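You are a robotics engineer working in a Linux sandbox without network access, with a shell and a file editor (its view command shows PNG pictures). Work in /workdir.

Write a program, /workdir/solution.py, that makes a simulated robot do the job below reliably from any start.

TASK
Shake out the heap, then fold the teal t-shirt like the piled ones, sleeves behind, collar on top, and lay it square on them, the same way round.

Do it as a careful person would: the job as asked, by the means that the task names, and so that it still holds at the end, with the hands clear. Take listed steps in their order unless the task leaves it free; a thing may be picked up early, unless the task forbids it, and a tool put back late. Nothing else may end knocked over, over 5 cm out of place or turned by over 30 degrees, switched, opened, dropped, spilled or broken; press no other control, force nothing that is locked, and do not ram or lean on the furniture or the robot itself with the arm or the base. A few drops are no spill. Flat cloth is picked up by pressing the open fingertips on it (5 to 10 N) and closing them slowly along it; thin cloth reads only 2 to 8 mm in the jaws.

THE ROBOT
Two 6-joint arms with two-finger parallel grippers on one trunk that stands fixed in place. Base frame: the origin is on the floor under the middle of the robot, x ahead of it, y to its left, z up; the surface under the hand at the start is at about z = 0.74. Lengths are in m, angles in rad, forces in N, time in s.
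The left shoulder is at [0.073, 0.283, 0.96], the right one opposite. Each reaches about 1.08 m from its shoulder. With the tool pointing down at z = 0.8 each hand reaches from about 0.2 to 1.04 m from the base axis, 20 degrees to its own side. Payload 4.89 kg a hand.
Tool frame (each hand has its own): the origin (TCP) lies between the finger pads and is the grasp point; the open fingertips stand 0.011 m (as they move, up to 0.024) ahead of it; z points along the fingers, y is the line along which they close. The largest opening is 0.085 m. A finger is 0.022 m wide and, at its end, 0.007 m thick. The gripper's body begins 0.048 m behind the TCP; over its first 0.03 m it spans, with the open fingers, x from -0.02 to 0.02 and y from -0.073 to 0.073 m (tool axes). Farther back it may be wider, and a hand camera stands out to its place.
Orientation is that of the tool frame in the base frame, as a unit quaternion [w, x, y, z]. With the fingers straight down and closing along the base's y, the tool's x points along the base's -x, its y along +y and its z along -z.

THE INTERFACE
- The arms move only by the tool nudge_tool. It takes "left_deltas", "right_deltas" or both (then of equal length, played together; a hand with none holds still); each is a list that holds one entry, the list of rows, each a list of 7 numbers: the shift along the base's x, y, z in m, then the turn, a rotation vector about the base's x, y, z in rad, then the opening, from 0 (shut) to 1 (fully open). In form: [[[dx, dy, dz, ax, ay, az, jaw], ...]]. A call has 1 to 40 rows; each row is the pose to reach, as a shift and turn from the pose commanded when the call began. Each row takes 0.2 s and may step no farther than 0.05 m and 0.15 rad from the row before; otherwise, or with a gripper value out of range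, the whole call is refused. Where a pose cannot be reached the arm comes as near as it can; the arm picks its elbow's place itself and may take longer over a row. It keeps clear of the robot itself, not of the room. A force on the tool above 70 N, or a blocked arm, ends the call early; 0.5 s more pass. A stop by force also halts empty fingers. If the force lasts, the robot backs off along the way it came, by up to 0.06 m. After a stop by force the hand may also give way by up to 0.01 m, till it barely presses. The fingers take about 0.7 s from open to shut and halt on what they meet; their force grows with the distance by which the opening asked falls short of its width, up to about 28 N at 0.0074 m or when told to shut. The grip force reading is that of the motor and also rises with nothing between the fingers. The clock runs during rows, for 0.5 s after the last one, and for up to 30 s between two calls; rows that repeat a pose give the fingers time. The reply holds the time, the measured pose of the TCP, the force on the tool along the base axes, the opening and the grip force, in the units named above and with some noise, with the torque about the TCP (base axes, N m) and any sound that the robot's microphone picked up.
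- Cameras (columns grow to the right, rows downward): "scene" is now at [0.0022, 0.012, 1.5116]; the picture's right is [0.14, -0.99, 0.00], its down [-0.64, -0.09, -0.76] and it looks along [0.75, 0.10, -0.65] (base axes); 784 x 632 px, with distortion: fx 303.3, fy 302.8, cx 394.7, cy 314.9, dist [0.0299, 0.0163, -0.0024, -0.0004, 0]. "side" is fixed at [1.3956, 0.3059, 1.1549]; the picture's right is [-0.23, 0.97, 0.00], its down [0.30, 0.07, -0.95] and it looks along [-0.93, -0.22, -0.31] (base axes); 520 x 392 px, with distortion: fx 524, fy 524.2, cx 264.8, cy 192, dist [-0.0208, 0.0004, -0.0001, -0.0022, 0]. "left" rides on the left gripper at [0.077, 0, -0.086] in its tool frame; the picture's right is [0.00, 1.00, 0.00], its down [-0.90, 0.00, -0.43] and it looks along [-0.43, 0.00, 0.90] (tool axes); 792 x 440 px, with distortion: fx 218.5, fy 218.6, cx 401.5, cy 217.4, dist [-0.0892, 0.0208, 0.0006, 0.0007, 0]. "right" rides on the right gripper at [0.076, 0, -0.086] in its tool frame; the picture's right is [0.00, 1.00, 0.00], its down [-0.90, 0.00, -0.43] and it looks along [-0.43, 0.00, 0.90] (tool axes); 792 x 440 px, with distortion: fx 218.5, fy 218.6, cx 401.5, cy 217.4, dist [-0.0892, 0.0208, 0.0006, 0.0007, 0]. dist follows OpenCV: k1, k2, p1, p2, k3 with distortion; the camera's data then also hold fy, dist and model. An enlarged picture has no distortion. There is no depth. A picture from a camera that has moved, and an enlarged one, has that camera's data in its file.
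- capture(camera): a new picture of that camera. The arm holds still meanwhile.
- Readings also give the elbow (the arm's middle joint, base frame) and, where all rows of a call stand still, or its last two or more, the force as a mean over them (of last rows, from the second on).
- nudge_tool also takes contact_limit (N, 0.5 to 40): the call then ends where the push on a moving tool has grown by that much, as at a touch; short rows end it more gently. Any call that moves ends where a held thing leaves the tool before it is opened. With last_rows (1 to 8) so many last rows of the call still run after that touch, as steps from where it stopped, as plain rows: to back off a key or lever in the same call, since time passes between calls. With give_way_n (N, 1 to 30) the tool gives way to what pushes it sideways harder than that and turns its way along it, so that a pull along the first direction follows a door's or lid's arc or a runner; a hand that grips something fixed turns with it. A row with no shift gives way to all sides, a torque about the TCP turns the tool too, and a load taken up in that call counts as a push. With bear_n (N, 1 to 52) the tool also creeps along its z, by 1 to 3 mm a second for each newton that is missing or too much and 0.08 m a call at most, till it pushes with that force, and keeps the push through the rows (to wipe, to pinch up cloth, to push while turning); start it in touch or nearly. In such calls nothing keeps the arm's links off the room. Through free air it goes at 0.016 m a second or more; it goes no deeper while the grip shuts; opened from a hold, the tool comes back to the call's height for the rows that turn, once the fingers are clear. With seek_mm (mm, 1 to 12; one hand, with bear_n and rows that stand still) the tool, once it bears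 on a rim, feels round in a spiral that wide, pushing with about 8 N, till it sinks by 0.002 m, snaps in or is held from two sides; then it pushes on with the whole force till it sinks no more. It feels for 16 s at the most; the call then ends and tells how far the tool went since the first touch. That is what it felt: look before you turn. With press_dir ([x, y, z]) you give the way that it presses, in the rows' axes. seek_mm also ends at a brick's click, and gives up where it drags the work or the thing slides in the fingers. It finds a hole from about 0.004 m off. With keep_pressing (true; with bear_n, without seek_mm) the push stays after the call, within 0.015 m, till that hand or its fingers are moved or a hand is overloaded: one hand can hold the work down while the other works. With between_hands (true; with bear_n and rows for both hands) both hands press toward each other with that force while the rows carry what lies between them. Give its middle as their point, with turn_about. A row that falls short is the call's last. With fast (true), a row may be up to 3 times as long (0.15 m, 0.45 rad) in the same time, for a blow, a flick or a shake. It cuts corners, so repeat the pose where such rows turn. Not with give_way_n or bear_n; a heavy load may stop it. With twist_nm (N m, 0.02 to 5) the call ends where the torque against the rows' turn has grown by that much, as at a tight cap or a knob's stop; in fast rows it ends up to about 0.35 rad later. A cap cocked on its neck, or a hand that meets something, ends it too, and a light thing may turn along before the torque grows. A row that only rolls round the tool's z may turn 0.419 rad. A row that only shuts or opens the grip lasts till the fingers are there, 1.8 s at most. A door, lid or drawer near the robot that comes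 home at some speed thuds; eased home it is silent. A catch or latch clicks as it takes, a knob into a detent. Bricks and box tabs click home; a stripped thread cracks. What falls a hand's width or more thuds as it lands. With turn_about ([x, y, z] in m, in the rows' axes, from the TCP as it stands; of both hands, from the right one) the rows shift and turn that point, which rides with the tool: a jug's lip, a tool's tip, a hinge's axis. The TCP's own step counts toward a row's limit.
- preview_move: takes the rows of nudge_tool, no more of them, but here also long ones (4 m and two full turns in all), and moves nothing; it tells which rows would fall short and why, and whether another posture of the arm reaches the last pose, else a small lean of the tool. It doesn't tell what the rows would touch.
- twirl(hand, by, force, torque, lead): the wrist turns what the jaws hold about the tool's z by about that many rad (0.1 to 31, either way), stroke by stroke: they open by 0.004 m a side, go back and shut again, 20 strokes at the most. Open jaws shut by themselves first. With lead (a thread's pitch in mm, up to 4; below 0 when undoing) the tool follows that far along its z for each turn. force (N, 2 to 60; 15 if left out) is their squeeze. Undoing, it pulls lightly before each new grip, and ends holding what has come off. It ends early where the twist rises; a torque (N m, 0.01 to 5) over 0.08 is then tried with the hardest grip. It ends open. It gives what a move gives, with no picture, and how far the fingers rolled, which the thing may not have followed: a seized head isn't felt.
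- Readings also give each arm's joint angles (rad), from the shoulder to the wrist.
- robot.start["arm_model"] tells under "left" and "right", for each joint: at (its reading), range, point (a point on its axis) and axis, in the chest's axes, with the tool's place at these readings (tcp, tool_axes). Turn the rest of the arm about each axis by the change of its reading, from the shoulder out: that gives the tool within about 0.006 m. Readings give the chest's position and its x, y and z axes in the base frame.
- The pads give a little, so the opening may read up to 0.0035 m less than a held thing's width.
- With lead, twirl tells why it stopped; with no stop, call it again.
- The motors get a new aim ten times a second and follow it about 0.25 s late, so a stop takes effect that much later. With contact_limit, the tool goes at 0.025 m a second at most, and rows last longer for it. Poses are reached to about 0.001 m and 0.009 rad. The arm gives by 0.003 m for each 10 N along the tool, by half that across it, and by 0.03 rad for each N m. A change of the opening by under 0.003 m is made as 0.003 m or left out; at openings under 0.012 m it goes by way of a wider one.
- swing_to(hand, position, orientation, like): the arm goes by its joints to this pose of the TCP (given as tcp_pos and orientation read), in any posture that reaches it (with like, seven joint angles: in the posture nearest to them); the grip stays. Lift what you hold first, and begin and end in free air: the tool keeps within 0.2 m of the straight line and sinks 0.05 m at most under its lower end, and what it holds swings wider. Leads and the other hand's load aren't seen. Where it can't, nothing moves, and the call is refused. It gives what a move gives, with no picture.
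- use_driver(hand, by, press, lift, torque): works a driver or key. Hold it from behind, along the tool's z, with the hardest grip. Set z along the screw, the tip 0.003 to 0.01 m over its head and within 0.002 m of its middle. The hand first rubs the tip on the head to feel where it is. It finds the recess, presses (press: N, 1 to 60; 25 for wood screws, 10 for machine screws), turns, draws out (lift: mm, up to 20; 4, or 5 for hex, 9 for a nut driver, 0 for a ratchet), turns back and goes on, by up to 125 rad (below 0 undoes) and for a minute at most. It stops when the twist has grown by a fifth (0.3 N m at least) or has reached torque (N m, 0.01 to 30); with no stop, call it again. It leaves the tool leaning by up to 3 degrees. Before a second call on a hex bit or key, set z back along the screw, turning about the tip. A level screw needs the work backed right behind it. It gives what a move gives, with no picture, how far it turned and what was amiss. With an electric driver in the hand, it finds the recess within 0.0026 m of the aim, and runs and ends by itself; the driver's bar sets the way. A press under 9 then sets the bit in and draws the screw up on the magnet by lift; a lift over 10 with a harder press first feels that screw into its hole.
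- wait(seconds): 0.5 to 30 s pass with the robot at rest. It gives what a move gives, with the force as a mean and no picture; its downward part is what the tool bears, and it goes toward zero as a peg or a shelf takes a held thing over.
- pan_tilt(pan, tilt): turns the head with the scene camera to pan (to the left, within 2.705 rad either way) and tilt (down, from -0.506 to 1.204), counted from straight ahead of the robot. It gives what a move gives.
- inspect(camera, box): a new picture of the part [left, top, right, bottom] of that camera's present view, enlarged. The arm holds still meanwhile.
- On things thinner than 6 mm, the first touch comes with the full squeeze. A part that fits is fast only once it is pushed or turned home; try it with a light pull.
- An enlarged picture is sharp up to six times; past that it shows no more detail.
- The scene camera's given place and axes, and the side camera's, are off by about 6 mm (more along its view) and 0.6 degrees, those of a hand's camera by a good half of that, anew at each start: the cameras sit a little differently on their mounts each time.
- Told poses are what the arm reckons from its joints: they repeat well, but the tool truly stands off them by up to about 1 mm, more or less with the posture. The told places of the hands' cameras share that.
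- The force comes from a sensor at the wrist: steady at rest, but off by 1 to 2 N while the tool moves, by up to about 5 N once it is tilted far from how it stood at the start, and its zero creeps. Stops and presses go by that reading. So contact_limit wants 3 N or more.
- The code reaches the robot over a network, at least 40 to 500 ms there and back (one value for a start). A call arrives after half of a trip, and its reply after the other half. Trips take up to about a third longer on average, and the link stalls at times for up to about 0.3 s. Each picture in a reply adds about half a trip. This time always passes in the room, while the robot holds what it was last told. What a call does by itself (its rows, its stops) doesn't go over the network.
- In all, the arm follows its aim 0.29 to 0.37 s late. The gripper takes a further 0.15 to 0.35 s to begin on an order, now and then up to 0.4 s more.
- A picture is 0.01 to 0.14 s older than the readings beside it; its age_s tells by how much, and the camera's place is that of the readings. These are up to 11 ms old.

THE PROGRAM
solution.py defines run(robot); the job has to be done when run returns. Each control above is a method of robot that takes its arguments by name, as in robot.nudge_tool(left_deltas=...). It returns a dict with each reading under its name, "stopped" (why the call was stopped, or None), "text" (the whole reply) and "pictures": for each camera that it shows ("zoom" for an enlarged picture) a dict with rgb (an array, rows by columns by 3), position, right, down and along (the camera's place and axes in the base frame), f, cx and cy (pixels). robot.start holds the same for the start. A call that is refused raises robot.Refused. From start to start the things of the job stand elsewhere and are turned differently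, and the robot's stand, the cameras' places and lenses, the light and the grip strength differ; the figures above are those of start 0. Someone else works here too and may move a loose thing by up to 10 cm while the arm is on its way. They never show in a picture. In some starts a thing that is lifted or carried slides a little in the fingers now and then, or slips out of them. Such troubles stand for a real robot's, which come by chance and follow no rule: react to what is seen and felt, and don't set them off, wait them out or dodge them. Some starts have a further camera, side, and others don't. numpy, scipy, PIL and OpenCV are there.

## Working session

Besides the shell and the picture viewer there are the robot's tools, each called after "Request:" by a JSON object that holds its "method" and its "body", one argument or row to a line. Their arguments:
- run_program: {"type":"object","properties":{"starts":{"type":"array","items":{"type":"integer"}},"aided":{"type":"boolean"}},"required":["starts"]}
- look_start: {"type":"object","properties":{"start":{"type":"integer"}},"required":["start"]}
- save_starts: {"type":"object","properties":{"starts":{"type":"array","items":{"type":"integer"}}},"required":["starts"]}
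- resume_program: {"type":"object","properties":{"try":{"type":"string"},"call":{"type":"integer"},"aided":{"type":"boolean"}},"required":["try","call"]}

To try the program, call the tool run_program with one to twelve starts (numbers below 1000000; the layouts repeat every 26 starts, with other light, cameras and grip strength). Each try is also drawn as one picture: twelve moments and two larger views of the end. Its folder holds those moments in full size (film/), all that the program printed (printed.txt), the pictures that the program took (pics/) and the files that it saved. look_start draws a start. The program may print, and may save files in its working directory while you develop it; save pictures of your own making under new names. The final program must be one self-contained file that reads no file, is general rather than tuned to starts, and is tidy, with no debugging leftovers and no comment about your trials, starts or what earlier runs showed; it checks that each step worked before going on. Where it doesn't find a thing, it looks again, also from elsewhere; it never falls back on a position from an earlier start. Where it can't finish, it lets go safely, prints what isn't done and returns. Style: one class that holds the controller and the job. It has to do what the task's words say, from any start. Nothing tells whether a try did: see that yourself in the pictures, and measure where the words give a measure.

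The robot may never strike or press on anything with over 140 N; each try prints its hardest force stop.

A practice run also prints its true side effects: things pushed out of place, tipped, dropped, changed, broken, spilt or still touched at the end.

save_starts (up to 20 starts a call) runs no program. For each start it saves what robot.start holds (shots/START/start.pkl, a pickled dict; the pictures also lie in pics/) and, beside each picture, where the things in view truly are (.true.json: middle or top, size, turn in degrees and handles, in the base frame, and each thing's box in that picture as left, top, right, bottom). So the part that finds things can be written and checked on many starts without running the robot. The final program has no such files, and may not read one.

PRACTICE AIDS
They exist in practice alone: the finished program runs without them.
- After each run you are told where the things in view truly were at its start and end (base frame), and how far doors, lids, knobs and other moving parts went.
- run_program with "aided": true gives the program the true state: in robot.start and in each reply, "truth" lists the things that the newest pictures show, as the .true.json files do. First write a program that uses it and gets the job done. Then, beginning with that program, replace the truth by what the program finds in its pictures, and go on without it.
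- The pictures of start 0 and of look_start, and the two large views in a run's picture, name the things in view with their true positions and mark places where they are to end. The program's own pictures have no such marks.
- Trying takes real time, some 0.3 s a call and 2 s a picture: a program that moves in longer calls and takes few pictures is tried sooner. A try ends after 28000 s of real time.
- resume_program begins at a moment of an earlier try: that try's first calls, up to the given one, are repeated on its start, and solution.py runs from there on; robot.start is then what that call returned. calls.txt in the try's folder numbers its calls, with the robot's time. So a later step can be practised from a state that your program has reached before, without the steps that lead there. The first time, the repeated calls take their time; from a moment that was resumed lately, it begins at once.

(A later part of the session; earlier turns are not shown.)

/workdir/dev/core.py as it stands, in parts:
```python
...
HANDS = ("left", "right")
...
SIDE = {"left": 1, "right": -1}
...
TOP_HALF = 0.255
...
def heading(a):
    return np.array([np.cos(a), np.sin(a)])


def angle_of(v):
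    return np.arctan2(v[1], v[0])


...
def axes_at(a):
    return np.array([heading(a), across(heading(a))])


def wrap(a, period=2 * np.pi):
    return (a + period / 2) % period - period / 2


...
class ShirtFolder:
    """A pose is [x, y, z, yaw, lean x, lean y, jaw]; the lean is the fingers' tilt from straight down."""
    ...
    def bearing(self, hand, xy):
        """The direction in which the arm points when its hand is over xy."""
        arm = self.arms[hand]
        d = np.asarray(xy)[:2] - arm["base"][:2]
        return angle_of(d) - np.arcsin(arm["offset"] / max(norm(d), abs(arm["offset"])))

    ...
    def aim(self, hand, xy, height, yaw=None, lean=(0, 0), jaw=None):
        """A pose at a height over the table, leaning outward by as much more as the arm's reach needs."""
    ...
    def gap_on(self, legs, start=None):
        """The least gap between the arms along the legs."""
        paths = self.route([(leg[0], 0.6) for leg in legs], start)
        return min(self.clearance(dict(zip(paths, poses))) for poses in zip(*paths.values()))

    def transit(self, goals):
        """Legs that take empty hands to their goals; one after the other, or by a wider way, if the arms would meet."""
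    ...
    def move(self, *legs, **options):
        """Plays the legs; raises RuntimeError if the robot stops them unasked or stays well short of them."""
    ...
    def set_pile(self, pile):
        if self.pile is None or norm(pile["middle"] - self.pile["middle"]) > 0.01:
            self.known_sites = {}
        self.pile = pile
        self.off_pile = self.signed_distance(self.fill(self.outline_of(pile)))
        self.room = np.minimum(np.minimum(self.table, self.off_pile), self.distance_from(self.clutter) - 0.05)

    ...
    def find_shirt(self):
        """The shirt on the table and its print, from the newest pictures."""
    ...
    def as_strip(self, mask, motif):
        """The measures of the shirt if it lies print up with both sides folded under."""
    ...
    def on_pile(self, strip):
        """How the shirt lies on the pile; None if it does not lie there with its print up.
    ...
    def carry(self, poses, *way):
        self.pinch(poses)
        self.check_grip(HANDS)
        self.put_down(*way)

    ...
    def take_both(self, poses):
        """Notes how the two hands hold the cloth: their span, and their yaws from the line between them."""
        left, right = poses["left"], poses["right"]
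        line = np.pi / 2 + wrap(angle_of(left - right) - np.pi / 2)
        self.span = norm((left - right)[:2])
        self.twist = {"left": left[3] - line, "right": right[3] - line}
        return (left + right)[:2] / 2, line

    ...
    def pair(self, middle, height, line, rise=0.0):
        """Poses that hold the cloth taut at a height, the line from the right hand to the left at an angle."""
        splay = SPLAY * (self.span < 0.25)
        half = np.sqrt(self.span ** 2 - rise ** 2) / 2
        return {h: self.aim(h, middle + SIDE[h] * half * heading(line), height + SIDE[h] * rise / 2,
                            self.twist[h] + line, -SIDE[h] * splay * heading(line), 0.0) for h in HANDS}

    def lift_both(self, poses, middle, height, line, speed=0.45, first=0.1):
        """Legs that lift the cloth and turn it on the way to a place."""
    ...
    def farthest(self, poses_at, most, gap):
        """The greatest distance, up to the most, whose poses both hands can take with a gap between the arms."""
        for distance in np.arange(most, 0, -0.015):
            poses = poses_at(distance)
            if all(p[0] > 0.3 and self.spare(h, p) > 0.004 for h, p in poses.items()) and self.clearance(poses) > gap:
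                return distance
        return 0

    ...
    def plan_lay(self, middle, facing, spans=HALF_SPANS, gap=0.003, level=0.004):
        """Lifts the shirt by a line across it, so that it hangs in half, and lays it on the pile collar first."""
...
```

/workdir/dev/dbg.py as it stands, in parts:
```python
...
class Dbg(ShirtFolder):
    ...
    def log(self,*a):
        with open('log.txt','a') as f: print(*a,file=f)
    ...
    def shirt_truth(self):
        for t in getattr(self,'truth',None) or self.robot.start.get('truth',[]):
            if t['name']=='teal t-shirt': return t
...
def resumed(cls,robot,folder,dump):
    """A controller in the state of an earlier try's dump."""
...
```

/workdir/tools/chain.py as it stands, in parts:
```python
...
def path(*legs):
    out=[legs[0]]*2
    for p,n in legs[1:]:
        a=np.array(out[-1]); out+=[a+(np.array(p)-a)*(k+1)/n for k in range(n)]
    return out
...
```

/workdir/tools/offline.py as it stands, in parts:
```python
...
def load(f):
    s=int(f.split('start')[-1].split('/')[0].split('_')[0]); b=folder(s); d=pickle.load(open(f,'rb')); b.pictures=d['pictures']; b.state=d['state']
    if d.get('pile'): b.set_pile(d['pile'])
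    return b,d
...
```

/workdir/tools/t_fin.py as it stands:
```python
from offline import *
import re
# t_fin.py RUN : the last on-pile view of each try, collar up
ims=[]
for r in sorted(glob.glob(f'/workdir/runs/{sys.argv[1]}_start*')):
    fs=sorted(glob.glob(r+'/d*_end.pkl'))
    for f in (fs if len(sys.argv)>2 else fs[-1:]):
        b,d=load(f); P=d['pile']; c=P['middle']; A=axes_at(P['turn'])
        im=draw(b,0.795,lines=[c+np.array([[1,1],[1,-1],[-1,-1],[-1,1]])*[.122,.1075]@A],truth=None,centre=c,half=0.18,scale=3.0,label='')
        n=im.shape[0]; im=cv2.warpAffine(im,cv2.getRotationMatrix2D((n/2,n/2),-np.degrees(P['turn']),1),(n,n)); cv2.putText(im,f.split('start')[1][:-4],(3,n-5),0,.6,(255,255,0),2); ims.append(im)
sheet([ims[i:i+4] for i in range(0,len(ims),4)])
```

View /workdir/view/a.png

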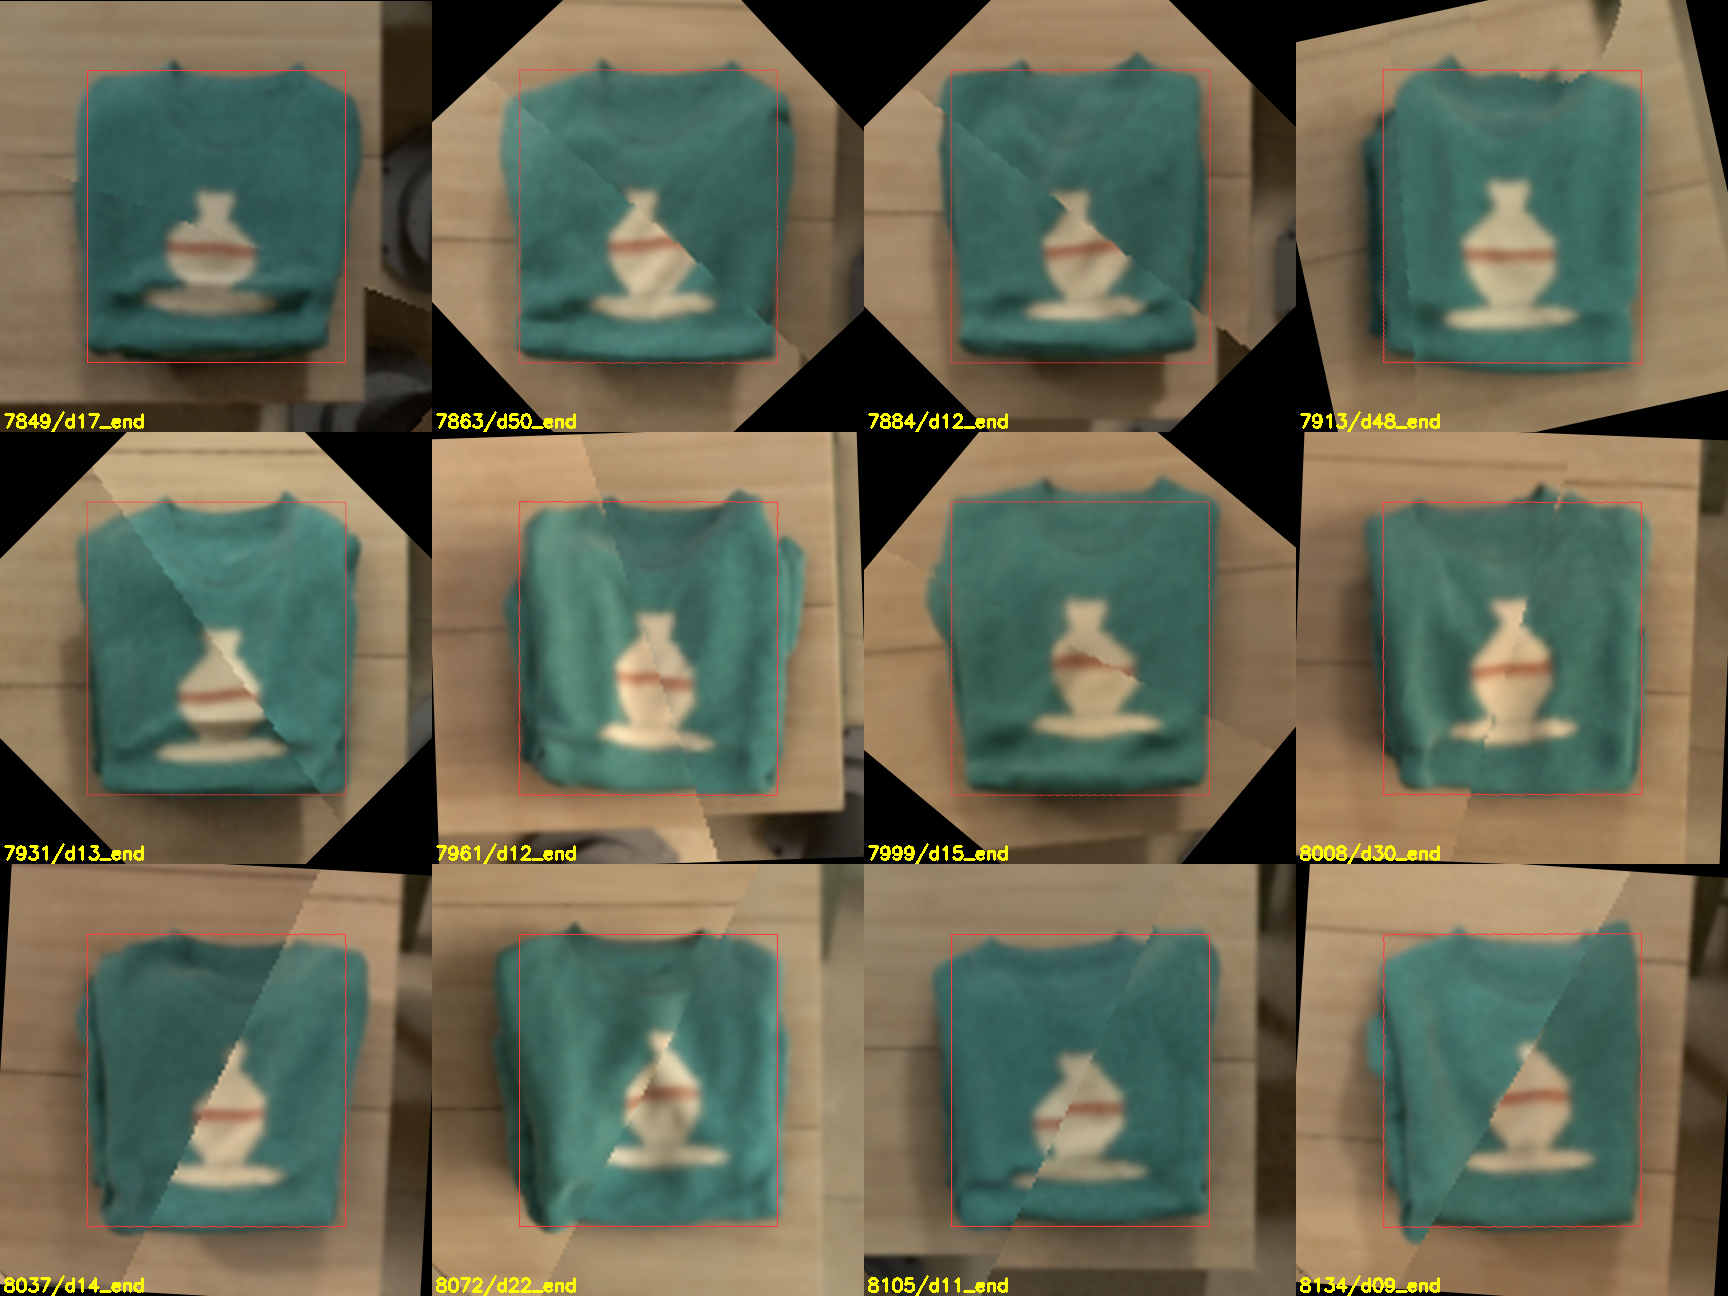

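```bash
cd /workdir/tools; cat > t_span.py <<'E'
import glob,re,ast,numpy as np
for f in sorted(glob.glob('/workdir/runs/01[0-6]_*/log.txt')):
    span=None; w=None
    for l in open(f):
        if l.startswith('strip'):
            m=re.search(r"'widths': (\[.*?\])",l); w=m and m[1]
        if l.startswith('STACK'): span=l.split()[2:]
        if l.startswith('end {') and span:
            d=ast.literal_eval(l[4:])
            if 'jut' in d: print(f.split('/')[-2],w,span,'jutsum',np.round(np.sum(d['jut'],0),3),'stick',d.get('sticking_out'))
            span=None
E
python3 t_span.py; grep -n "STACK" -B8 -A8 ../runs/016_start8134/log.txt | cut -c1-250; for d in ../runs/016_*; do python3 - $d <<'E'
import sys,re
L=[(int(m[1]),float(m[2])) for m in re.finditer(r'real (\d+) t=([\d.]+)',open(sys.argv[1]+'/log.txt').read())]
print(sys.argv[1],sum(a for a,b in L),L[-1][1],round(sum(a for a,b in L)/L[-1][1],1), 'last100',round(sum(a for a,b in L if b>L[-1][1]-100)/100,1))
E
done
```

```text
012_start1067 [0.197, 0.189] ['0.126', 'gap', '0.018'] jutsum [0.001 0.005] stick 0.01
012_start1067 [0.183, 0.186] ['0.105', 'gap', '0.015'] jutsum [0.    0.001] stick 0.01
012_start108 [0.179, 0.184] ['0.108', 'gap', '0.03'] jutsum [ 0.014 -0.006] stick 0.018
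012_start137 [0.197, 0.192] ['0.108', 'gap', '0.03'] jutsum [0.008 0.004] stick 0.011
012_start2008 [0.183, 0.201] ['0.127', 'gap', '0.018'] jutsum [0.009 0.009] stick 0.013
012_start2008 [0.207, 0.206] ['0.104', 'gap', '0.041'] jutsum [0.    0.015] stick 0.013
012_start257 [0.189, 0.184] ['0.108', 'gap', '0.045'] jutsum [0.008 0.024] stick 0.013
012_start393 [0.19, 0.195] ['0.108', 'gap', '0.075'] jutsum [0.011 0.008] stick 0.008
012_start52038 [0.185, 0.19] ['0.108', 'gap', '0.03'] jutsum [0.008 0.024] stick 0.016
012_start7809 [0.182, 0.184] ['0.126', 'gap', '0.018'] jutsum [0.009 0.004] stick 0.016
012_start89 [0.188, 0.185] ['0.127', 'gap', '0.018'] jutsum [0.014 0.014] stick 0.015
013_start210 [0.185, 0.187] ['0.128', 'gap', '0.047'] jutsum [0.    0.035] stick 0.011
013_start2600 [0.193, 0.18] ['0.128', 'gap', '0.02'] jutsum [-0.004  0.022] stick 0.009
013_start411 [0.186, 0.186] ['0.128', 'gap', '0.049'] jutsum [0.003 0.009] stick 0.009
013_start529 [0.185, 0.182] ['0.127', 'gap', '0.022'] jutsum [-0.009 -0.007] stick 0.009
014_start1002 [0.19, 0.199] ['0.122', 'gap', '0.034'] jutsum [0.008 0.008] stick 0.006
014_start1002 [0.181, 0.203] ['0.122', 'gap', '0.034'] jutsum [0.013 0.006] stick 0.01
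014_start1031 [0.184, 0.214] ['0.118', 'gap', '0.031'] jutsum [0.011 0.022] stick 0.013
014_start1060 [0.19, 0.203] ['0.122', 'gap', '0.034'] jutsum [0.011 0.029] stick 0.013
014_start1060 [0.193, 0.204] ['0.122', 'gap', '0.09'] jutsum [0.01  0.008] stick 0.014
014_start1143 [0.193, 0.214] ['0.122', 'gap', '0.089'] jutsum [0.01  0.021] stick 0.013
014_start833 [0.187, 0.203] ['0.122', 'gap', '0.025'] jutsum [0.011 0.028] stick 0.011
014_start833 [0.19, 0.205] ['0.135', 'gap', '0.013'] jutsum [0.014 0.006] stick 0.013
014_start861 [0.181, 0.216] ['0.122', 'gap', '0.037'] jutsum [0.003 0.001] stick 0.01
014_start861 [0.19, 0.209] ['0.122', 'gap', '0.031'] jutsum [-0.001  0.   ] stick 0.007
014_start889 [0.187, 0.203] ['0.122', 'gap', '0.043'] jutsum [0.002 0.005] stick 0.008
014_start889 [0.182, 0.214] ['0.122', 'gap', '0.034'] jutsum [0.005 0.016] stick 0.009
014_start916 [0.19, 0.208] ['0.118', 'gap', '0.037'] jutsum [0.011 0.007] stick 0.013
014_start945 [0.184, 0.184] ['0.122', 'gap', '0.02'] jutsum [0.013 0.012] stick 0.013
014_start973 [0.195, 0.19] ['0.118', 'gap', '0.045'] jutsum [0.018 0.011] stick 0.011
015_start1145 [0.19, 0.206] ['0.122', 'gap', '0.024'] jutsum [0.006 0.008] stick 0.011
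015_start1149 [0.189, 0.205] ['0.122', 'gap', '0.036'] jutsum [0.005 0.036] stick 0.013
015_start1149 [0.195, 0.21] ['0.122', 'gap', '0.037'] jutsum [0.009 0.014] stick 0.012
015_start1150 [0.187, 0.201] ['0.122', 'gap', '0.029'] jutsum [0.007 0.026] stick 0.015
015_start1161 [0.186, 0.207] ['0.118', 'gap', '0.031'] jutsum [-0.001  0.01 ] stick 0.01
015_start1169 [0.18, 0.202] ['0.122', 'gap', '0.089'] jutsum [0.016 0.018] stick 0.013
015_start1169 [0.174, 0.2] ['0.122', 'gap', '0.089'] jutsum [0.008 0.013] stick 0.011
015_start1170 [0.191, 0.205] ['0.122', 'gap', '0.026'] jutsum [0.009 0.024] stick 0.012
015_start1170 [0.188, 0.208] ['0.122', 'gap', '0.022'] jutsum [0.008 0.012] stick 0.01
015_start1174 [0.191, 0.195] ['0.122', 'gap', '0.09'] jutsum [0.006 0.026] stick 0.01
015_start1174 [0.184, 0.201] ['0.122', 'gap', '0.018'] jutsum [0.003 0.023] stick 0.01
015_start1174 [0.179, 0.2] ['0.122', 'gap', '0.017'] jutsum [0.006 0.028] stick 0.01
016_start7849 [0.188, 0.202] ['0.121', 'gap', '0.023'] jutsum [0.003 0.018] stick 0.008
016_start7863 [0.186, 0.209] ['0.119', 'gap', '0.042'] jutsum [-0.002  0.01 ] stick 0.009
016_start7863 [0.198, 0.219] ['0.122', 'gap', '0.029'] jutsum [0.003 0.03 ] stick 0.009
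016_start7884 [0.187, 0.204] ['0.118', 'gap', '0.046'] jutsum [0.008 0.002] stick 0.01
016_start7913 [0.199, 0.201] ['0.122', 'gap', '0.019'] jutsum [0.017 0.018] stick 0.018
016_start7913 [0.197, 0.209] ['0.122', 'gap', '0.015'] jutsum [0.006 0.028] stick 0.009
016_start7913 [0.2, 0.2] ['0.122', 'gap', '0.021'] jutsum [0.01  0.012] stick 0.012
016_start7931 [0.194, 0.2] ['0.12', 'gap', '0.025'] jutsum [0.008 0.015] stick 0.011
016_start7961 [0.192, 0.194] ['0.122', 'gap', '0.042'] jutsum [0.007 0.025] stick 0.012
016_start7999 [0.191, 0.212] ['0.118', 'gap', '0.034'] jutsum [0.018 0.02 ] stick 0.014
016_start8008 [0.184, 0.198] ['0.122', 'gap', '0.025'] jutsum [0.01 0.02] stick 0.009
016_start8037 [0.18, 0.201] ['0.122', 'gap', '0.037'] jutsum [0.006 0.024] stick 0.01
016_start8072 [0.19, 0.198] ['0.122', 'gap', '0.033'] jutsum [0.001 0.026] stick 0.008
016_start8072 [0.173, 0.219] ['0.122', 'gap', '0.032'] jutsum [0.003 0.02 ] stick 0.008
016_start8105 [0.178, 0.189] ['0.122', 'gap', '0.027'] jutsum [0.006 0.018] stick 0.011
016_start8134 [0.178, 0.206] ['0.122', 'gap', '0.034'] jutsum [0.02 0.01] stick 0.015
41-  [49] nudge n=17  cpu 0.0 real 52 t=90.2 l [0.73, 0.39, 1.148] w0.0037 F[0, 0, -1] | r [0.5, 0.036, 1.149] w0.0043 F[0, 0, 0]
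42-  [50] nudge n=25  cpu 0.0 real 92 t=95.9 l [0.701, 0.408, 0.773] w0.0037 F[1, -1, 0] | r [0.49, 0.042, 0.772] w0.0043 F[1, 0, 2]
43-  [51] nudge n=6  cpu 0.0 real 30 t=97.9 l [0.7, 0.407, 0.847] w0.0344 F[0, 0, -1] | r [0.489, 0.042, 0.847] w0.0344 F[-1, 0, 0]
44-  [52] nudge n=8  cpu 0.0 real 4 t=100.2 l [0.654, 0.316, 1.14] w0.0853 F[0, -1, -1] | r [0.709, 0.013, 1.14] w0.0853 F[1, 0, -1]
45-strip-side {'mark': [0.713, 0.244], 'axes': [[0.484, 0.875], [-0.875, 0.484]], 'collar': 0.163, 'hem': -0.303, 'edges': {1: [-0.035, 0.102], -1: [0.035, -0.084]}, 'widths': [0.178, 0.206], 'ragged': {1: 0.007, -1: 0.01}, 'offset': -0.009, 'near': 
46-  [56] nudge n=5  cpu 0.5 real 3 t=103.7 l [0.618, -0.151, 1.04] w0.0853 F[0, 0, -1] | r [0.504, -0.386, 1.04] w0.0853 F[0, 0, 0]
47-pile {'middle': [0.561, -0.27], 'width': 0.201, 'length': 0.212, 'turn': 0.067, 'mark': [0.506, -0.272], 'filled': 0.996, 'z': 0.772, 'top': 0.782}
48-   truth pile []
49:STACK span 0.122 gap 0.034
50-CARRY -stack from 61 to 4 end [ 0.46 -0.28] swing False {'left': array([-0.057, -0.2  ]), 'right': array([ 0.057, -0.2  ])}
51-  [60] nudge n=11  cpu 0.4 real 20 t=108.6 l [0.606, 0.197, 0.77] w0.0515 F[0, 0, -1] | r [0.715, 0.138, 0.769] w0.0512 F[0, 1, 0]
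52-  [61] nudge n=10 {'bear_n': 7.0} cpu 0.0 real 53 t=112.0 l [0.608, 0.196, 0.77] w0.0071 F[0, -1, 10] | r [0.714, 0.138, 0.77] w0.0077 F[0, -1, 8]
53-  [62] nudge n=17  cpu 0.0 real 65 t=116.1 l [0.716, -0.196, 1.092] w0.0059 F[-1, 0, -2] | r [0.724, -0.325, 1.093] w0.0068 F[0, 2, 0]
54-  [63] nudge n=14  cpu 0.0 real 58 t=119.5 l [0.453, -0.211, 0.818] w0.0065 F[3, -1, 2] | r [0.462, -0.342, 0.818] w0.0071 F[2, 2, 4]
55-  [64] nudge n=6  cpu 0.0 real 34 t=121.4 l [0.451, -0.197, 0.892] w0.0344 F[0, 1, -2] | r [0.461, -0.358, 0.893] w0.0344 F[0, 1, -1]
56-  [65] nudge n=4  cpu 0.0 real 6 t=123.0 l [0.617, -0.154, 1.04] w0.0853 F[0, 0, -1] | r [0.504, -0.388, 1.041] w0.0853 F[0, 0, 0]
57-end {'shift': [0.005, -0.007], 'jut': [[0.015, 0.012], [0.005, -0.002]], 'sticking_out': 0.015, 'aside': [-0.019, -0.009], 'neck': [0.133, -0.006], 'wrinkles': 0.029}
../runs/016_start7849 3328 266.4 12.5 last100 14.7
../runs/016_start7863 7388 916.9 8.1 last100 5.9
../runs/016_start7884 2801 220.1 12.7 last100 14.2
../runs/016_start7913 6730 816.2 8.2 last100 5.6
../runs/016_start7931 2563 198.4 12.9 last100 15.7
../runs/016_start7961 2635 196.0 13.4 last100 13.9
../runs/016_start7999 2946 232.1 12.7 last100 15.4
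../runs/016_start8008 4990 485.9 10.3 last100 5.8
../runs/016_start8037 2736 230.3 11.9 last100 14.2
../runs/016_start8072 3869 351.8 11.0 last100 7.2
../runs/016_start8105 1912 160.2 11.9 last100 11.3
../runs/016_start8134 1363 123.0 11.1 last100 12.5
```

```bash
cd /workdir; for s in 8072 8105 7961 8037; do grep -m1 "^STACK" -B5 runs/016_start$s/log.txt | cut -c1-140; ls runs/016_start$s | grep -m3 -A1 strip | head -2; done; cat tools/offline.py | head -40
cat > solution.py <<'E'
import sys, os
sys.path.insert(0, '/workdir/dev')
from dbg import *
def run(robot):
    q = open('/workdir/dev/queue.txt').read().strip().split('\n'); open('/workdir/dev/queue.txt', 'w').write('\n'.join(q[1:]))
    import exp
    try: exp.go(robot, **eval('dict(%s)' % q[0]), label=q[0])
    except Exception: print(traceback.format_exc()[-900:])
E
cat > dev/exp.py <<'E'
from dbg import *
import core, glob
class Exp(Dbg):
    more=0.008; drop=0; fast=False
    def lay_legs(self, poses, line):
        collar, top = heading(self.pile["turn"]), self.pile["top"] - self.table_z
        fold = self.pile["middle"] - collar * (TOP_HALF / 2 - 0.023)
        def at(ahead, height): return self.pair(fold + ahead * collar, top + height, line)
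        self.take_both(poses)
        far = self.farthest(lambda d: at(d, TOP_HALF), TOP_HALF + 0.01, 0.0)
        start, high = far, TOP_HALF + 0.06
        lifting = self.lift_both(poses, fold + start * collar, top + high, line, 0.3, top + high + 0.01)
        self.span += self.more
        lifting.append((at(start, high), 0.2, 2))
        laying = [(at(far, TOP_HALF), 0.15)]
        return lifting, [({}, 0.5), *laying, (at(0.04, 0.06), 0.18), (at(0, 0.034), 0.12)]
def report(b,tag):
    T=b.truth; P=max([t for t in T if t['name'].startswith('folded')],key=lambda t:t['centre'][2]); S=b.shirt_truth()
    c=np.array(P['centre'][:2]); A=axes_at(np.radians(P['yaw']+90)); loc=lambda p:(np.array(p)[...,:2]-c)@A.T
    cs=loc(S['corners']); cs=cs[np.argsort(cs[:,0])]; fold=cs[:2][np.argsort(cs[:2,1])]; op=cs[2:][np.argsort(cs[2:,1])]; mm=lambda a:np.round(np.array(a)*1000).astype(int).tolist()
    print(tag,'fold',mm(fold),'open',mm(op),'W',mm([np.ptp(fold[:,1]),np.ptp(op[:,1])]),'size',S.get('size'),'top',mm(S['top_z']-0.781))
def go(robot,folder,dump,label,span=0.057,splay=0.35,more=0.008,push=None):
    b=resumed(Exp,robot,folder,dump); strip=ShirtFolder.as_strip(b,*b.find_shirt())
    d=pickle.load(open(glob.glob(f'/workdir/runs/{folder}/d{dump+1:02d}_*.pkl')[0],'rb')); b.set_pile(d['pile']); b.jaw={h:1.0 for h in HANDS}
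    core.SPLAY=splay; b.more=more; print(label)
    along = strip["collar"] - TOP_HALF; centre = (strip["edges"][1] + strip["edges"][-1]) / 2
    plan=b.plan_lay(strip["mark"] + (along, np.polyval(centre, along)) @ strip["axes"], angle_of(strip["axes"][0] + strip["axes"][1] * centre[0]),(span,))
    if not plan: return print('no plan')
    print('gap',round(b.gap_on(plan[1]+plan[2],plan[0]),3))
    b.stage='spoilt'; b.carry(*plan); lie=b.on_pile(strip); report(b,'laid'); print({k:np.round(v,3).tolist() for k,v in lie.items()})
    if push: do_push(b,strip,**push)
def do_push(b,strip,ahead=0.07,to=0.095,z=0.002,lean=0.0,jaw=0.5,out=0.14):
    P=b.pile; A=axes_at(P['turn']); top=P['top']-b.table_z
    def at(y,dz):
        poses={}
        for h in HANDS:
            n=A[1]*SIDE[h]*np.sign(A[1][1]); xy=P['middle']+ahead*A[0]+n*(y+0.02*np.sin(lean)); ah=b.bearing(h,xy)
            poses[h]=b.aim(h,xy,top+0.02*np.cos(lean)+dz,ah+wrap(P['turn']-np.pi/2-ah,np.pi),-n*lean,jaw)
        return poses
    b.move(*b.transit(at(out,0.08)),(at(out,z),0.2),(at(to,z),0.05),({},0.1,2),(at(to+0.02,z+0.005),0.1),(at(out,0.08),0.3))
    lie=b.on_pile(strip); report(b,'pushed'); print({k:np.round(v,3).tolist() for k,v in lie.items()})
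E
```

```text
  [52] nudge n=8  cpu 0.0 real 3 t=97.3 l [0.654, 0.316, 1.14] w0.0853 F[1, 0, 0] | r [0.709, 0.013, 1.14] w0.0853 F[0, -1, 0]
strip-side {'mark': [0.712, 0.241], 'axes': [[0.491, 0.871], [-0.871, 0.491]], 'collar': 0.174, 'hem': -0.302, 'edges': {1: [-0.007, 0.102],
  [56] nudge n=5  cpu 0.5 real 3 t=100.2 l [0.589, -0.154, 1.041] w0.0853 F[0, 1, 0] | r [0.471, -0.385, 1.04] w0.0853 F[0, 0, 0]
pile {'middle': [0.529, -0.27], 'width': 0.203, 'length': 0.216, 'turn': -0.0, 'mark': [0.472, -0.266], 'filled': 0.992, 'z': 0.772, 'top': 
   truth pile []
STACK span 0.122 gap 0.033
d07_strip-side.pkl
d08_pile.pkl
  [72] nudge n=7  cpu 0.0 real 3 t=137.3 l [0.665, 0.303, 1.14] w0.0851 F[-1, 0, 0] | r [0.715, -0.0, 1.14] w0.0851 F[0, 0, -1]
strip-side {'mark': [0.693, 0.233], 'axes': [[0.331, 0.944], [-0.944, 0.331]], 'collar': 0.168, 'hem': -0.314, 'edges': {1: [-0.023, 0.092],
  [76] nudge n=4  cpu 0.4 real 3 t=140.5 l [0.622, -0.151, 1.04] w0.0851 F[-1, 0, -1] | r [0.51, -0.386, 1.04] w0.0851 F[0, 0, -1]
pile {'middle': [0.566, -0.269], 'width': 0.201, 'length': 0.216, 'turn': 0.0, 'mark': [0.51, -0.265], 'filled': 0.986, 'z': 0.771, 'top': 0
   truth pile []
STACK span 0.122 gap 0.027
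d09_strip-side.pkl
d10_pile.pkl
  [76] nudge n=6  cpu 0.0 real 3 t=167.8 l [0.599, 0.416, 1.139] w0.0851 F[0, 0, 0] | r [0.67, 0.101, 1.14] w0.0851 F[-1, 0, 1]
strip-sideA {'mark': [0.712, 0.22], 'axes': [[0.362, -0.932], [0.932, 0.362]], 'collar': 0.165, 'hem': -0.302, 'edges': {1: [-0.022, 0.095],
  [80] nudge n=3  cpu 0.4 real 3 t=171.0 l [0.38, 0.253, 1.041] w0.0851 F[0, 1, 0] | r [0.452, 0.008, 1.04] w0.0851 F[0, 0, 1]
pile {'middle': [0.412, 0.132], 'width': 0.201, 'length': 0.218, 'turn': -0.034, 'mark': [0.354, 0.141], 'filled': 0.991, 'z': 0.769, 'top':
   truth pile []
STACK span 0.122 gap 0.042
d10_strip-sideA.pkl
d11_pile.pkl
  [95] nudge n=8  cpu 0.0 real 4 t=204.5 l [0.594, 0.371, 1.14] w0.0851 F[0, 0, 0] | r [0.68, 0.077, 1.141] w0.0851 F[0, 0, 0]
strip-side {'mark': [0.664, 0.307], 'axes': [[0.499, 0.867], [-0.867, 0.499]], 'collar': 0.165, 'hem': -0.306, 'edges': {1: [-0.016, 0.097],
  [99] nudge n=5  cpu 0.5 real 4 t=208.9 l [0.551, -0.092, 1.041] w0.0851 F[0, -1, 0] | r [0.449, -0.332, 1.039] w0.0851 F[0, 0, 0]
pile {'middle': [0.5, -0.212], 'width': 0.2, 'length': 0.219, 'turn': 0.055, 'mark': [0.443, -0.214], 'filled': 0.993, 'z': 0.772, 'top': 0.
   truth pile []
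STACK span 0.122 gap 0.037
d12_strip-side.pkl
d13_pile.pkl
import sys,pickle,glob,time,os; sys.path.insert(0,'/workdir/dev')
from core import *
np.set_printoptions(precision=3,suppress=True,linewidth=200,legacy='1.25')
L=pickle.load(open('/workdir/dev/layouts.pkl','rb'))
class R:
    class Refused(Exception): pass
def folder(s,cls=ShirtFolder):
    r=R(); r.start=pickle.load(open(f'/workdir/shots/{s%26}/start.pkl','rb')); b=cls(r); l=L[s%26]
    loc=b.cells@l['axes'].T; b.table=np.minimum(loc-l['limits'][:,0],l['limits'][:,1]-loc).min(-1); b.clutter=np.zeros(GRID,bool); b.clutter[-1,-1]=True
    b.set_pile(dict(middle=l['pile'],turn=l['yaw']+np.pi/2,width=0.21,length=0.235,z=0.773,top=0.781)); return b
def load(f):
    s=int(f.split('start')[-1].split('/')[0].split('_')[0]); b=folder(s); d=pickle.load(open(f,'rb')); b.pictures=d['pictures']; b.state=d['state']
    if d.get('pile'): b.set_pile(d['pile'])
    return b,d
def mosaic(b,z):
    im=np.zeros((*GRID,3),np.uint8); best=np.full(GRID,9.)
    for c,p in b.pictures.items():
        col,seen=b.from_above(p,z); d=norm(b.cells-p['position'][:2])+(c=='scene'); take=seen&(d<best); im[take]=col[take].clip(0,255); best[take]=d[take]
    return (255*(im/255.)**0.8).astype(np.uint8)
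def draw(b,z,mask=None,motif=None,pts=(),lines=(),truth=None,centre=None,half=0.36,scale=1.0,label=''):
    im=mosaic(b,z)
    if centre is None: centre=b.cells[mask].mean(0) if mask is not None else b.pile['middle'] if b.pile else np.array([0.65,0])
    n=int(2*half/CELL*scale); c=b.to_cell(centre)
    M=np.array([[-scale,0,n/2+scale*c[1]],[0,-scale,n/2+scale*c[0]]]); im=cv2.warpAffine(im,M,(n,n),flags=cv2.INTER_CUBIC)
    px=lambda p:np.round(b.to_cell(np.array(p))[...,::-1]@M[:,:2].T+M[:,2]).astype(np.int32)
    for m,col in((mask,(255,255,0)),(motif,(255,0,255))):
        if m is not None:
            for o in cv2.findContours(m.astype(np.uint8),cv2.RETR_LIST,cv2.CHAIN_APPROX_NONE)[0]: cv2.polylines(im,[px(o[:,0,::-1]*CELL+ORIGIN)],True,col,1)
    for l in lines: cv2.polylines(im,[px(l)],True,(255,60,60),1)
    for t in truth or []:
        if t['name']=='teal t-shirt':
            for p,col in zip(t['own_corners']+[t['neck']],[(255,0,0),(255,120,0),(0,0,255),(0,160,255),(255,255,255)]): cv2.circle(im,tuple(px(p)),3,col,-1)
    for p in pts: cv2.drawMarker(im,tuple(px(p)),(0,255,0),cv2.MARKER_CROSS,10,2)
    cv2.putText(im,label,(3,13),0,.45,(255,255,255),1); return im
def sheet(rows,name='a',width=1900):
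    z=np.zeros_like(rows[0][0]); per=min(max(map(len,rows)),width//z.shape[1])
    rows=[r[i:i+per] for r in rows for i in range(0,len(r),per)]
    out=np.vstack([np.hstack(r+[z]*(per-len(r))) for r in rows]); cv2.imwrite(f'/workdir/view/{name}.png',out[:,:,::-1]); print(out.shape)
```

```bash
cd /workdir; cat > dev/queue.txt <<'E'
folder='016_start8072',dump=7,push=dict(to=0.095)
folder='016_start8072',dump=7,span=0.046,splay=0.43,more=0.004
folder='016_start8072',dump=7,span=0.038,splay=0.5,more=0.004
E
```

```text
(no output)
```

Request:
{"method": "resume_program", "body": {
  "try": "016_start8072",
  "call": 56,
  "aided": true
}}

```text
start 8072: the program ran to its end; ended at 128 s after 16 calls; force stops 0; side effects: none; picture: runs/017_start8072/film.png
truly, at the start (base frame, m): teal t-shirt middle [0.675, 0.028, 0.775], its own corners (two of the hem, then the upper outer ends) [[0.595, 0.034, 0.742], [0.674, 0.054, 0.741], [0.693, -0.07, 0.741], [0.615, 0.102, 0.743]], the middle of its top edge [0.768, -0.023, 0.742], 18% lying open; folded teal t-shirt middle [0.532, -0.268, 0.771], turned -89.0 degrees; folded teal t-shirt middle [0.541, -0.264, 0.75], turned -92.0 degrees
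truly, at the end (base frame, m): teal t-shirt middle [0.526, -0.26, 0.793], its own corners (two of the hem, then the upper outer ends) [[0.612, -0.186, 0.8], [0.626, -0.309, 0.788], [0.602, -0.249, 0.787], [0.601, -0.247, 0.796]], the middle of its top edge [0.655, -0.259, 0.78], 30% lying open; folded teal t-shirt middle [0.53, -0.257, 0.771], turned -87.0 degrees; folded teal t-shirt middle [0.541, -0.261, 0.75], turned -91.0 degrees
folder='016_start8072',dump=7,push=dict(to=0.095)
gap 0.033
laid fold [[-118, -104], [-116, 99]] open [[110, -127], [100, 119]] W [203, 246] size None top 40
{'shift': [0.001, -0.002], 'jut': [[0.005, 0.013], [-0.002, 0.015]], 'sticking_out': 0.011, 'aside': [-0.005, -0.003], 'neck': [0.129, -0.006], 'wrinkles': 0.05000000074505806}
pushed fold [[-118, -106], [-116, 100]] open [[112, -117], [98, 107]] W [206, 224] size None top 44
{'shift': [-0.002, 0.007], 'jut': [[0.005, 0.013], [0.0, -0.007]], 'sticking_out': 0.008, 'aside': [-0.006, -0.002], 'neck': [0.126, 0.005], 'wrinkles': 0.09000000357627869}
```

Request:
{"method": "resume_program", "body": {
  "try": "016_start8072",
  "call": 56,
  "aided": true
}}

```text
start 8072: the program ran to its end; ended at 120 s after 10 calls; force stops 0; side effects: none; picture: runs/018_start8072/film.png
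truly, at the start (base frame, m): teal t-shirt middle [0.675, 0.028, 0.775], its own corners (two of the hem, then the upper outer ends) [[0.595, 0.034, 0.742], [0.674, 0.054, 0.741], [0.693, -0.07, 0.741], [0.615, 0.102, 0.743]], the middle of its top edge [0.768, -0.023, 0.742], 18% lying open; folded teal t-shirt middle [0.532, -0.268, 0.771], turned -89.0 degrees; folded teal t-shirt middle [0.541, -0.264, 0.75], turned -92.0 degrees
truly, at the end (base frame, m): teal t-shirt middle [0.523, -0.266, 0.794], its own corners (two of the hem, then the upper outer ends) [[0.599, -0.184, 0.79], [0.618, -0.302, 0.786], [0.592, -0.236, 0.79], [0.593, -0.27, 0.799]], the middle of its top edge [0.656, -0.271, 0.782], 30% lying open; folded teal t-shirt middle [0.532, -0.269, 0.771], turned -89.0 degrees; folded teal t-shirt middle [0.541, -0.264, 0.75], turned -92.0 degrees
folder='016_start8072',dump=7,span=0.046,splay=0.43,more=0.004
gap 0.029
laid fold [[-113, -99], [-120, 96]] open [[110, -118], [107, 96]] W [195, 214] size None top 40
{'shift': [0.002, -0.002], 'jut': [[0.008, 0.008], [0.0, 0.005]], 'sticking_out': 0.008, 'aside': [-0.01, -0.012], 'neck': [0.13, -0.011], 'wrinkles': 0.04899999871850014}
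```

Request:
{"method": "resume_program", "body": {
  "try": "016_start8072",
  "call": 56,
  "aided": true
}}

```text
start 8072: the program ran to its end; ended at 120 s after 10 calls; force stops 0; side effects: none; picture: runs/019_start8072/film.png
truly, at the start (base frame, m): teal t-shirt middle [0.675, 0.028, 0.775], its own corners (two of the hem, then the upper outer ends) [[0.595, 0.034, 0.742], [0.674, 0.054, 0.741], [0.693, -0.07, 0.741], [0.615, 0.102, 0.743]], the middle of its top edge [0.768, -0.023, 0.742], 18% lying open; folded teal t-shirt middle [0.532, -0.268, 0.771], turned -89.0 degrees; folded teal t-shirt middle [0.541, -0.264, 0.75], turned -92.0 degrees
truly, at the end (base frame, m): teal t-shirt middle [0.525, -0.268, 0.794], its own corners (two of the hem, then the upper outer ends) [[0.62, -0.185, 0.79], [0.605, -0.292, 0.786], [0.588, -0.232, 0.787], [0.599, -0.272, 0.799]], the middle of its top edge [0.655, -0.274, 0.776], 30% lying open; folded teal t-shirt middle [0.53, -0.269, 0.771], turned -89.0 degrees; folded teal t-shirt middle [0.539, -0.265, 0.75], turned -92.0 degrees
folder='016_start8072',dump=7,span=0.038,splay=0.5,more=0.004
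gap 0.03
laid fold [[-118, -97], [-101, 106]] open [[112, -116], [89, 103]] W [203, 219] size None top 46
{'shift': [0.003, -0.005], 'jut': [[0.005, 0.003], [0.003, 0.003]], 'sticking_out': 0.008, 'aside': [-0.011, -0.009], 'neck': [0.131, -0.009], 'wrinkles': 0.10199999809265137}
```

```bash
cd /workdir/tools; sed -i "s/glob.glob(f'\/workdir\/runs\/{sys.argv\[1\]}_start\*')/glob.glob(f'\/workdir\/runs\/{sys.argv[1]}_start*')/; s/f.split('start')\[1\]\[:-4\]/f.split('runs\/')[1][:-4].replace('start','')/" t_fin.py; python3 t_fin.py '01[7-9]' all
```

```text
(432, 1728, 3)
```

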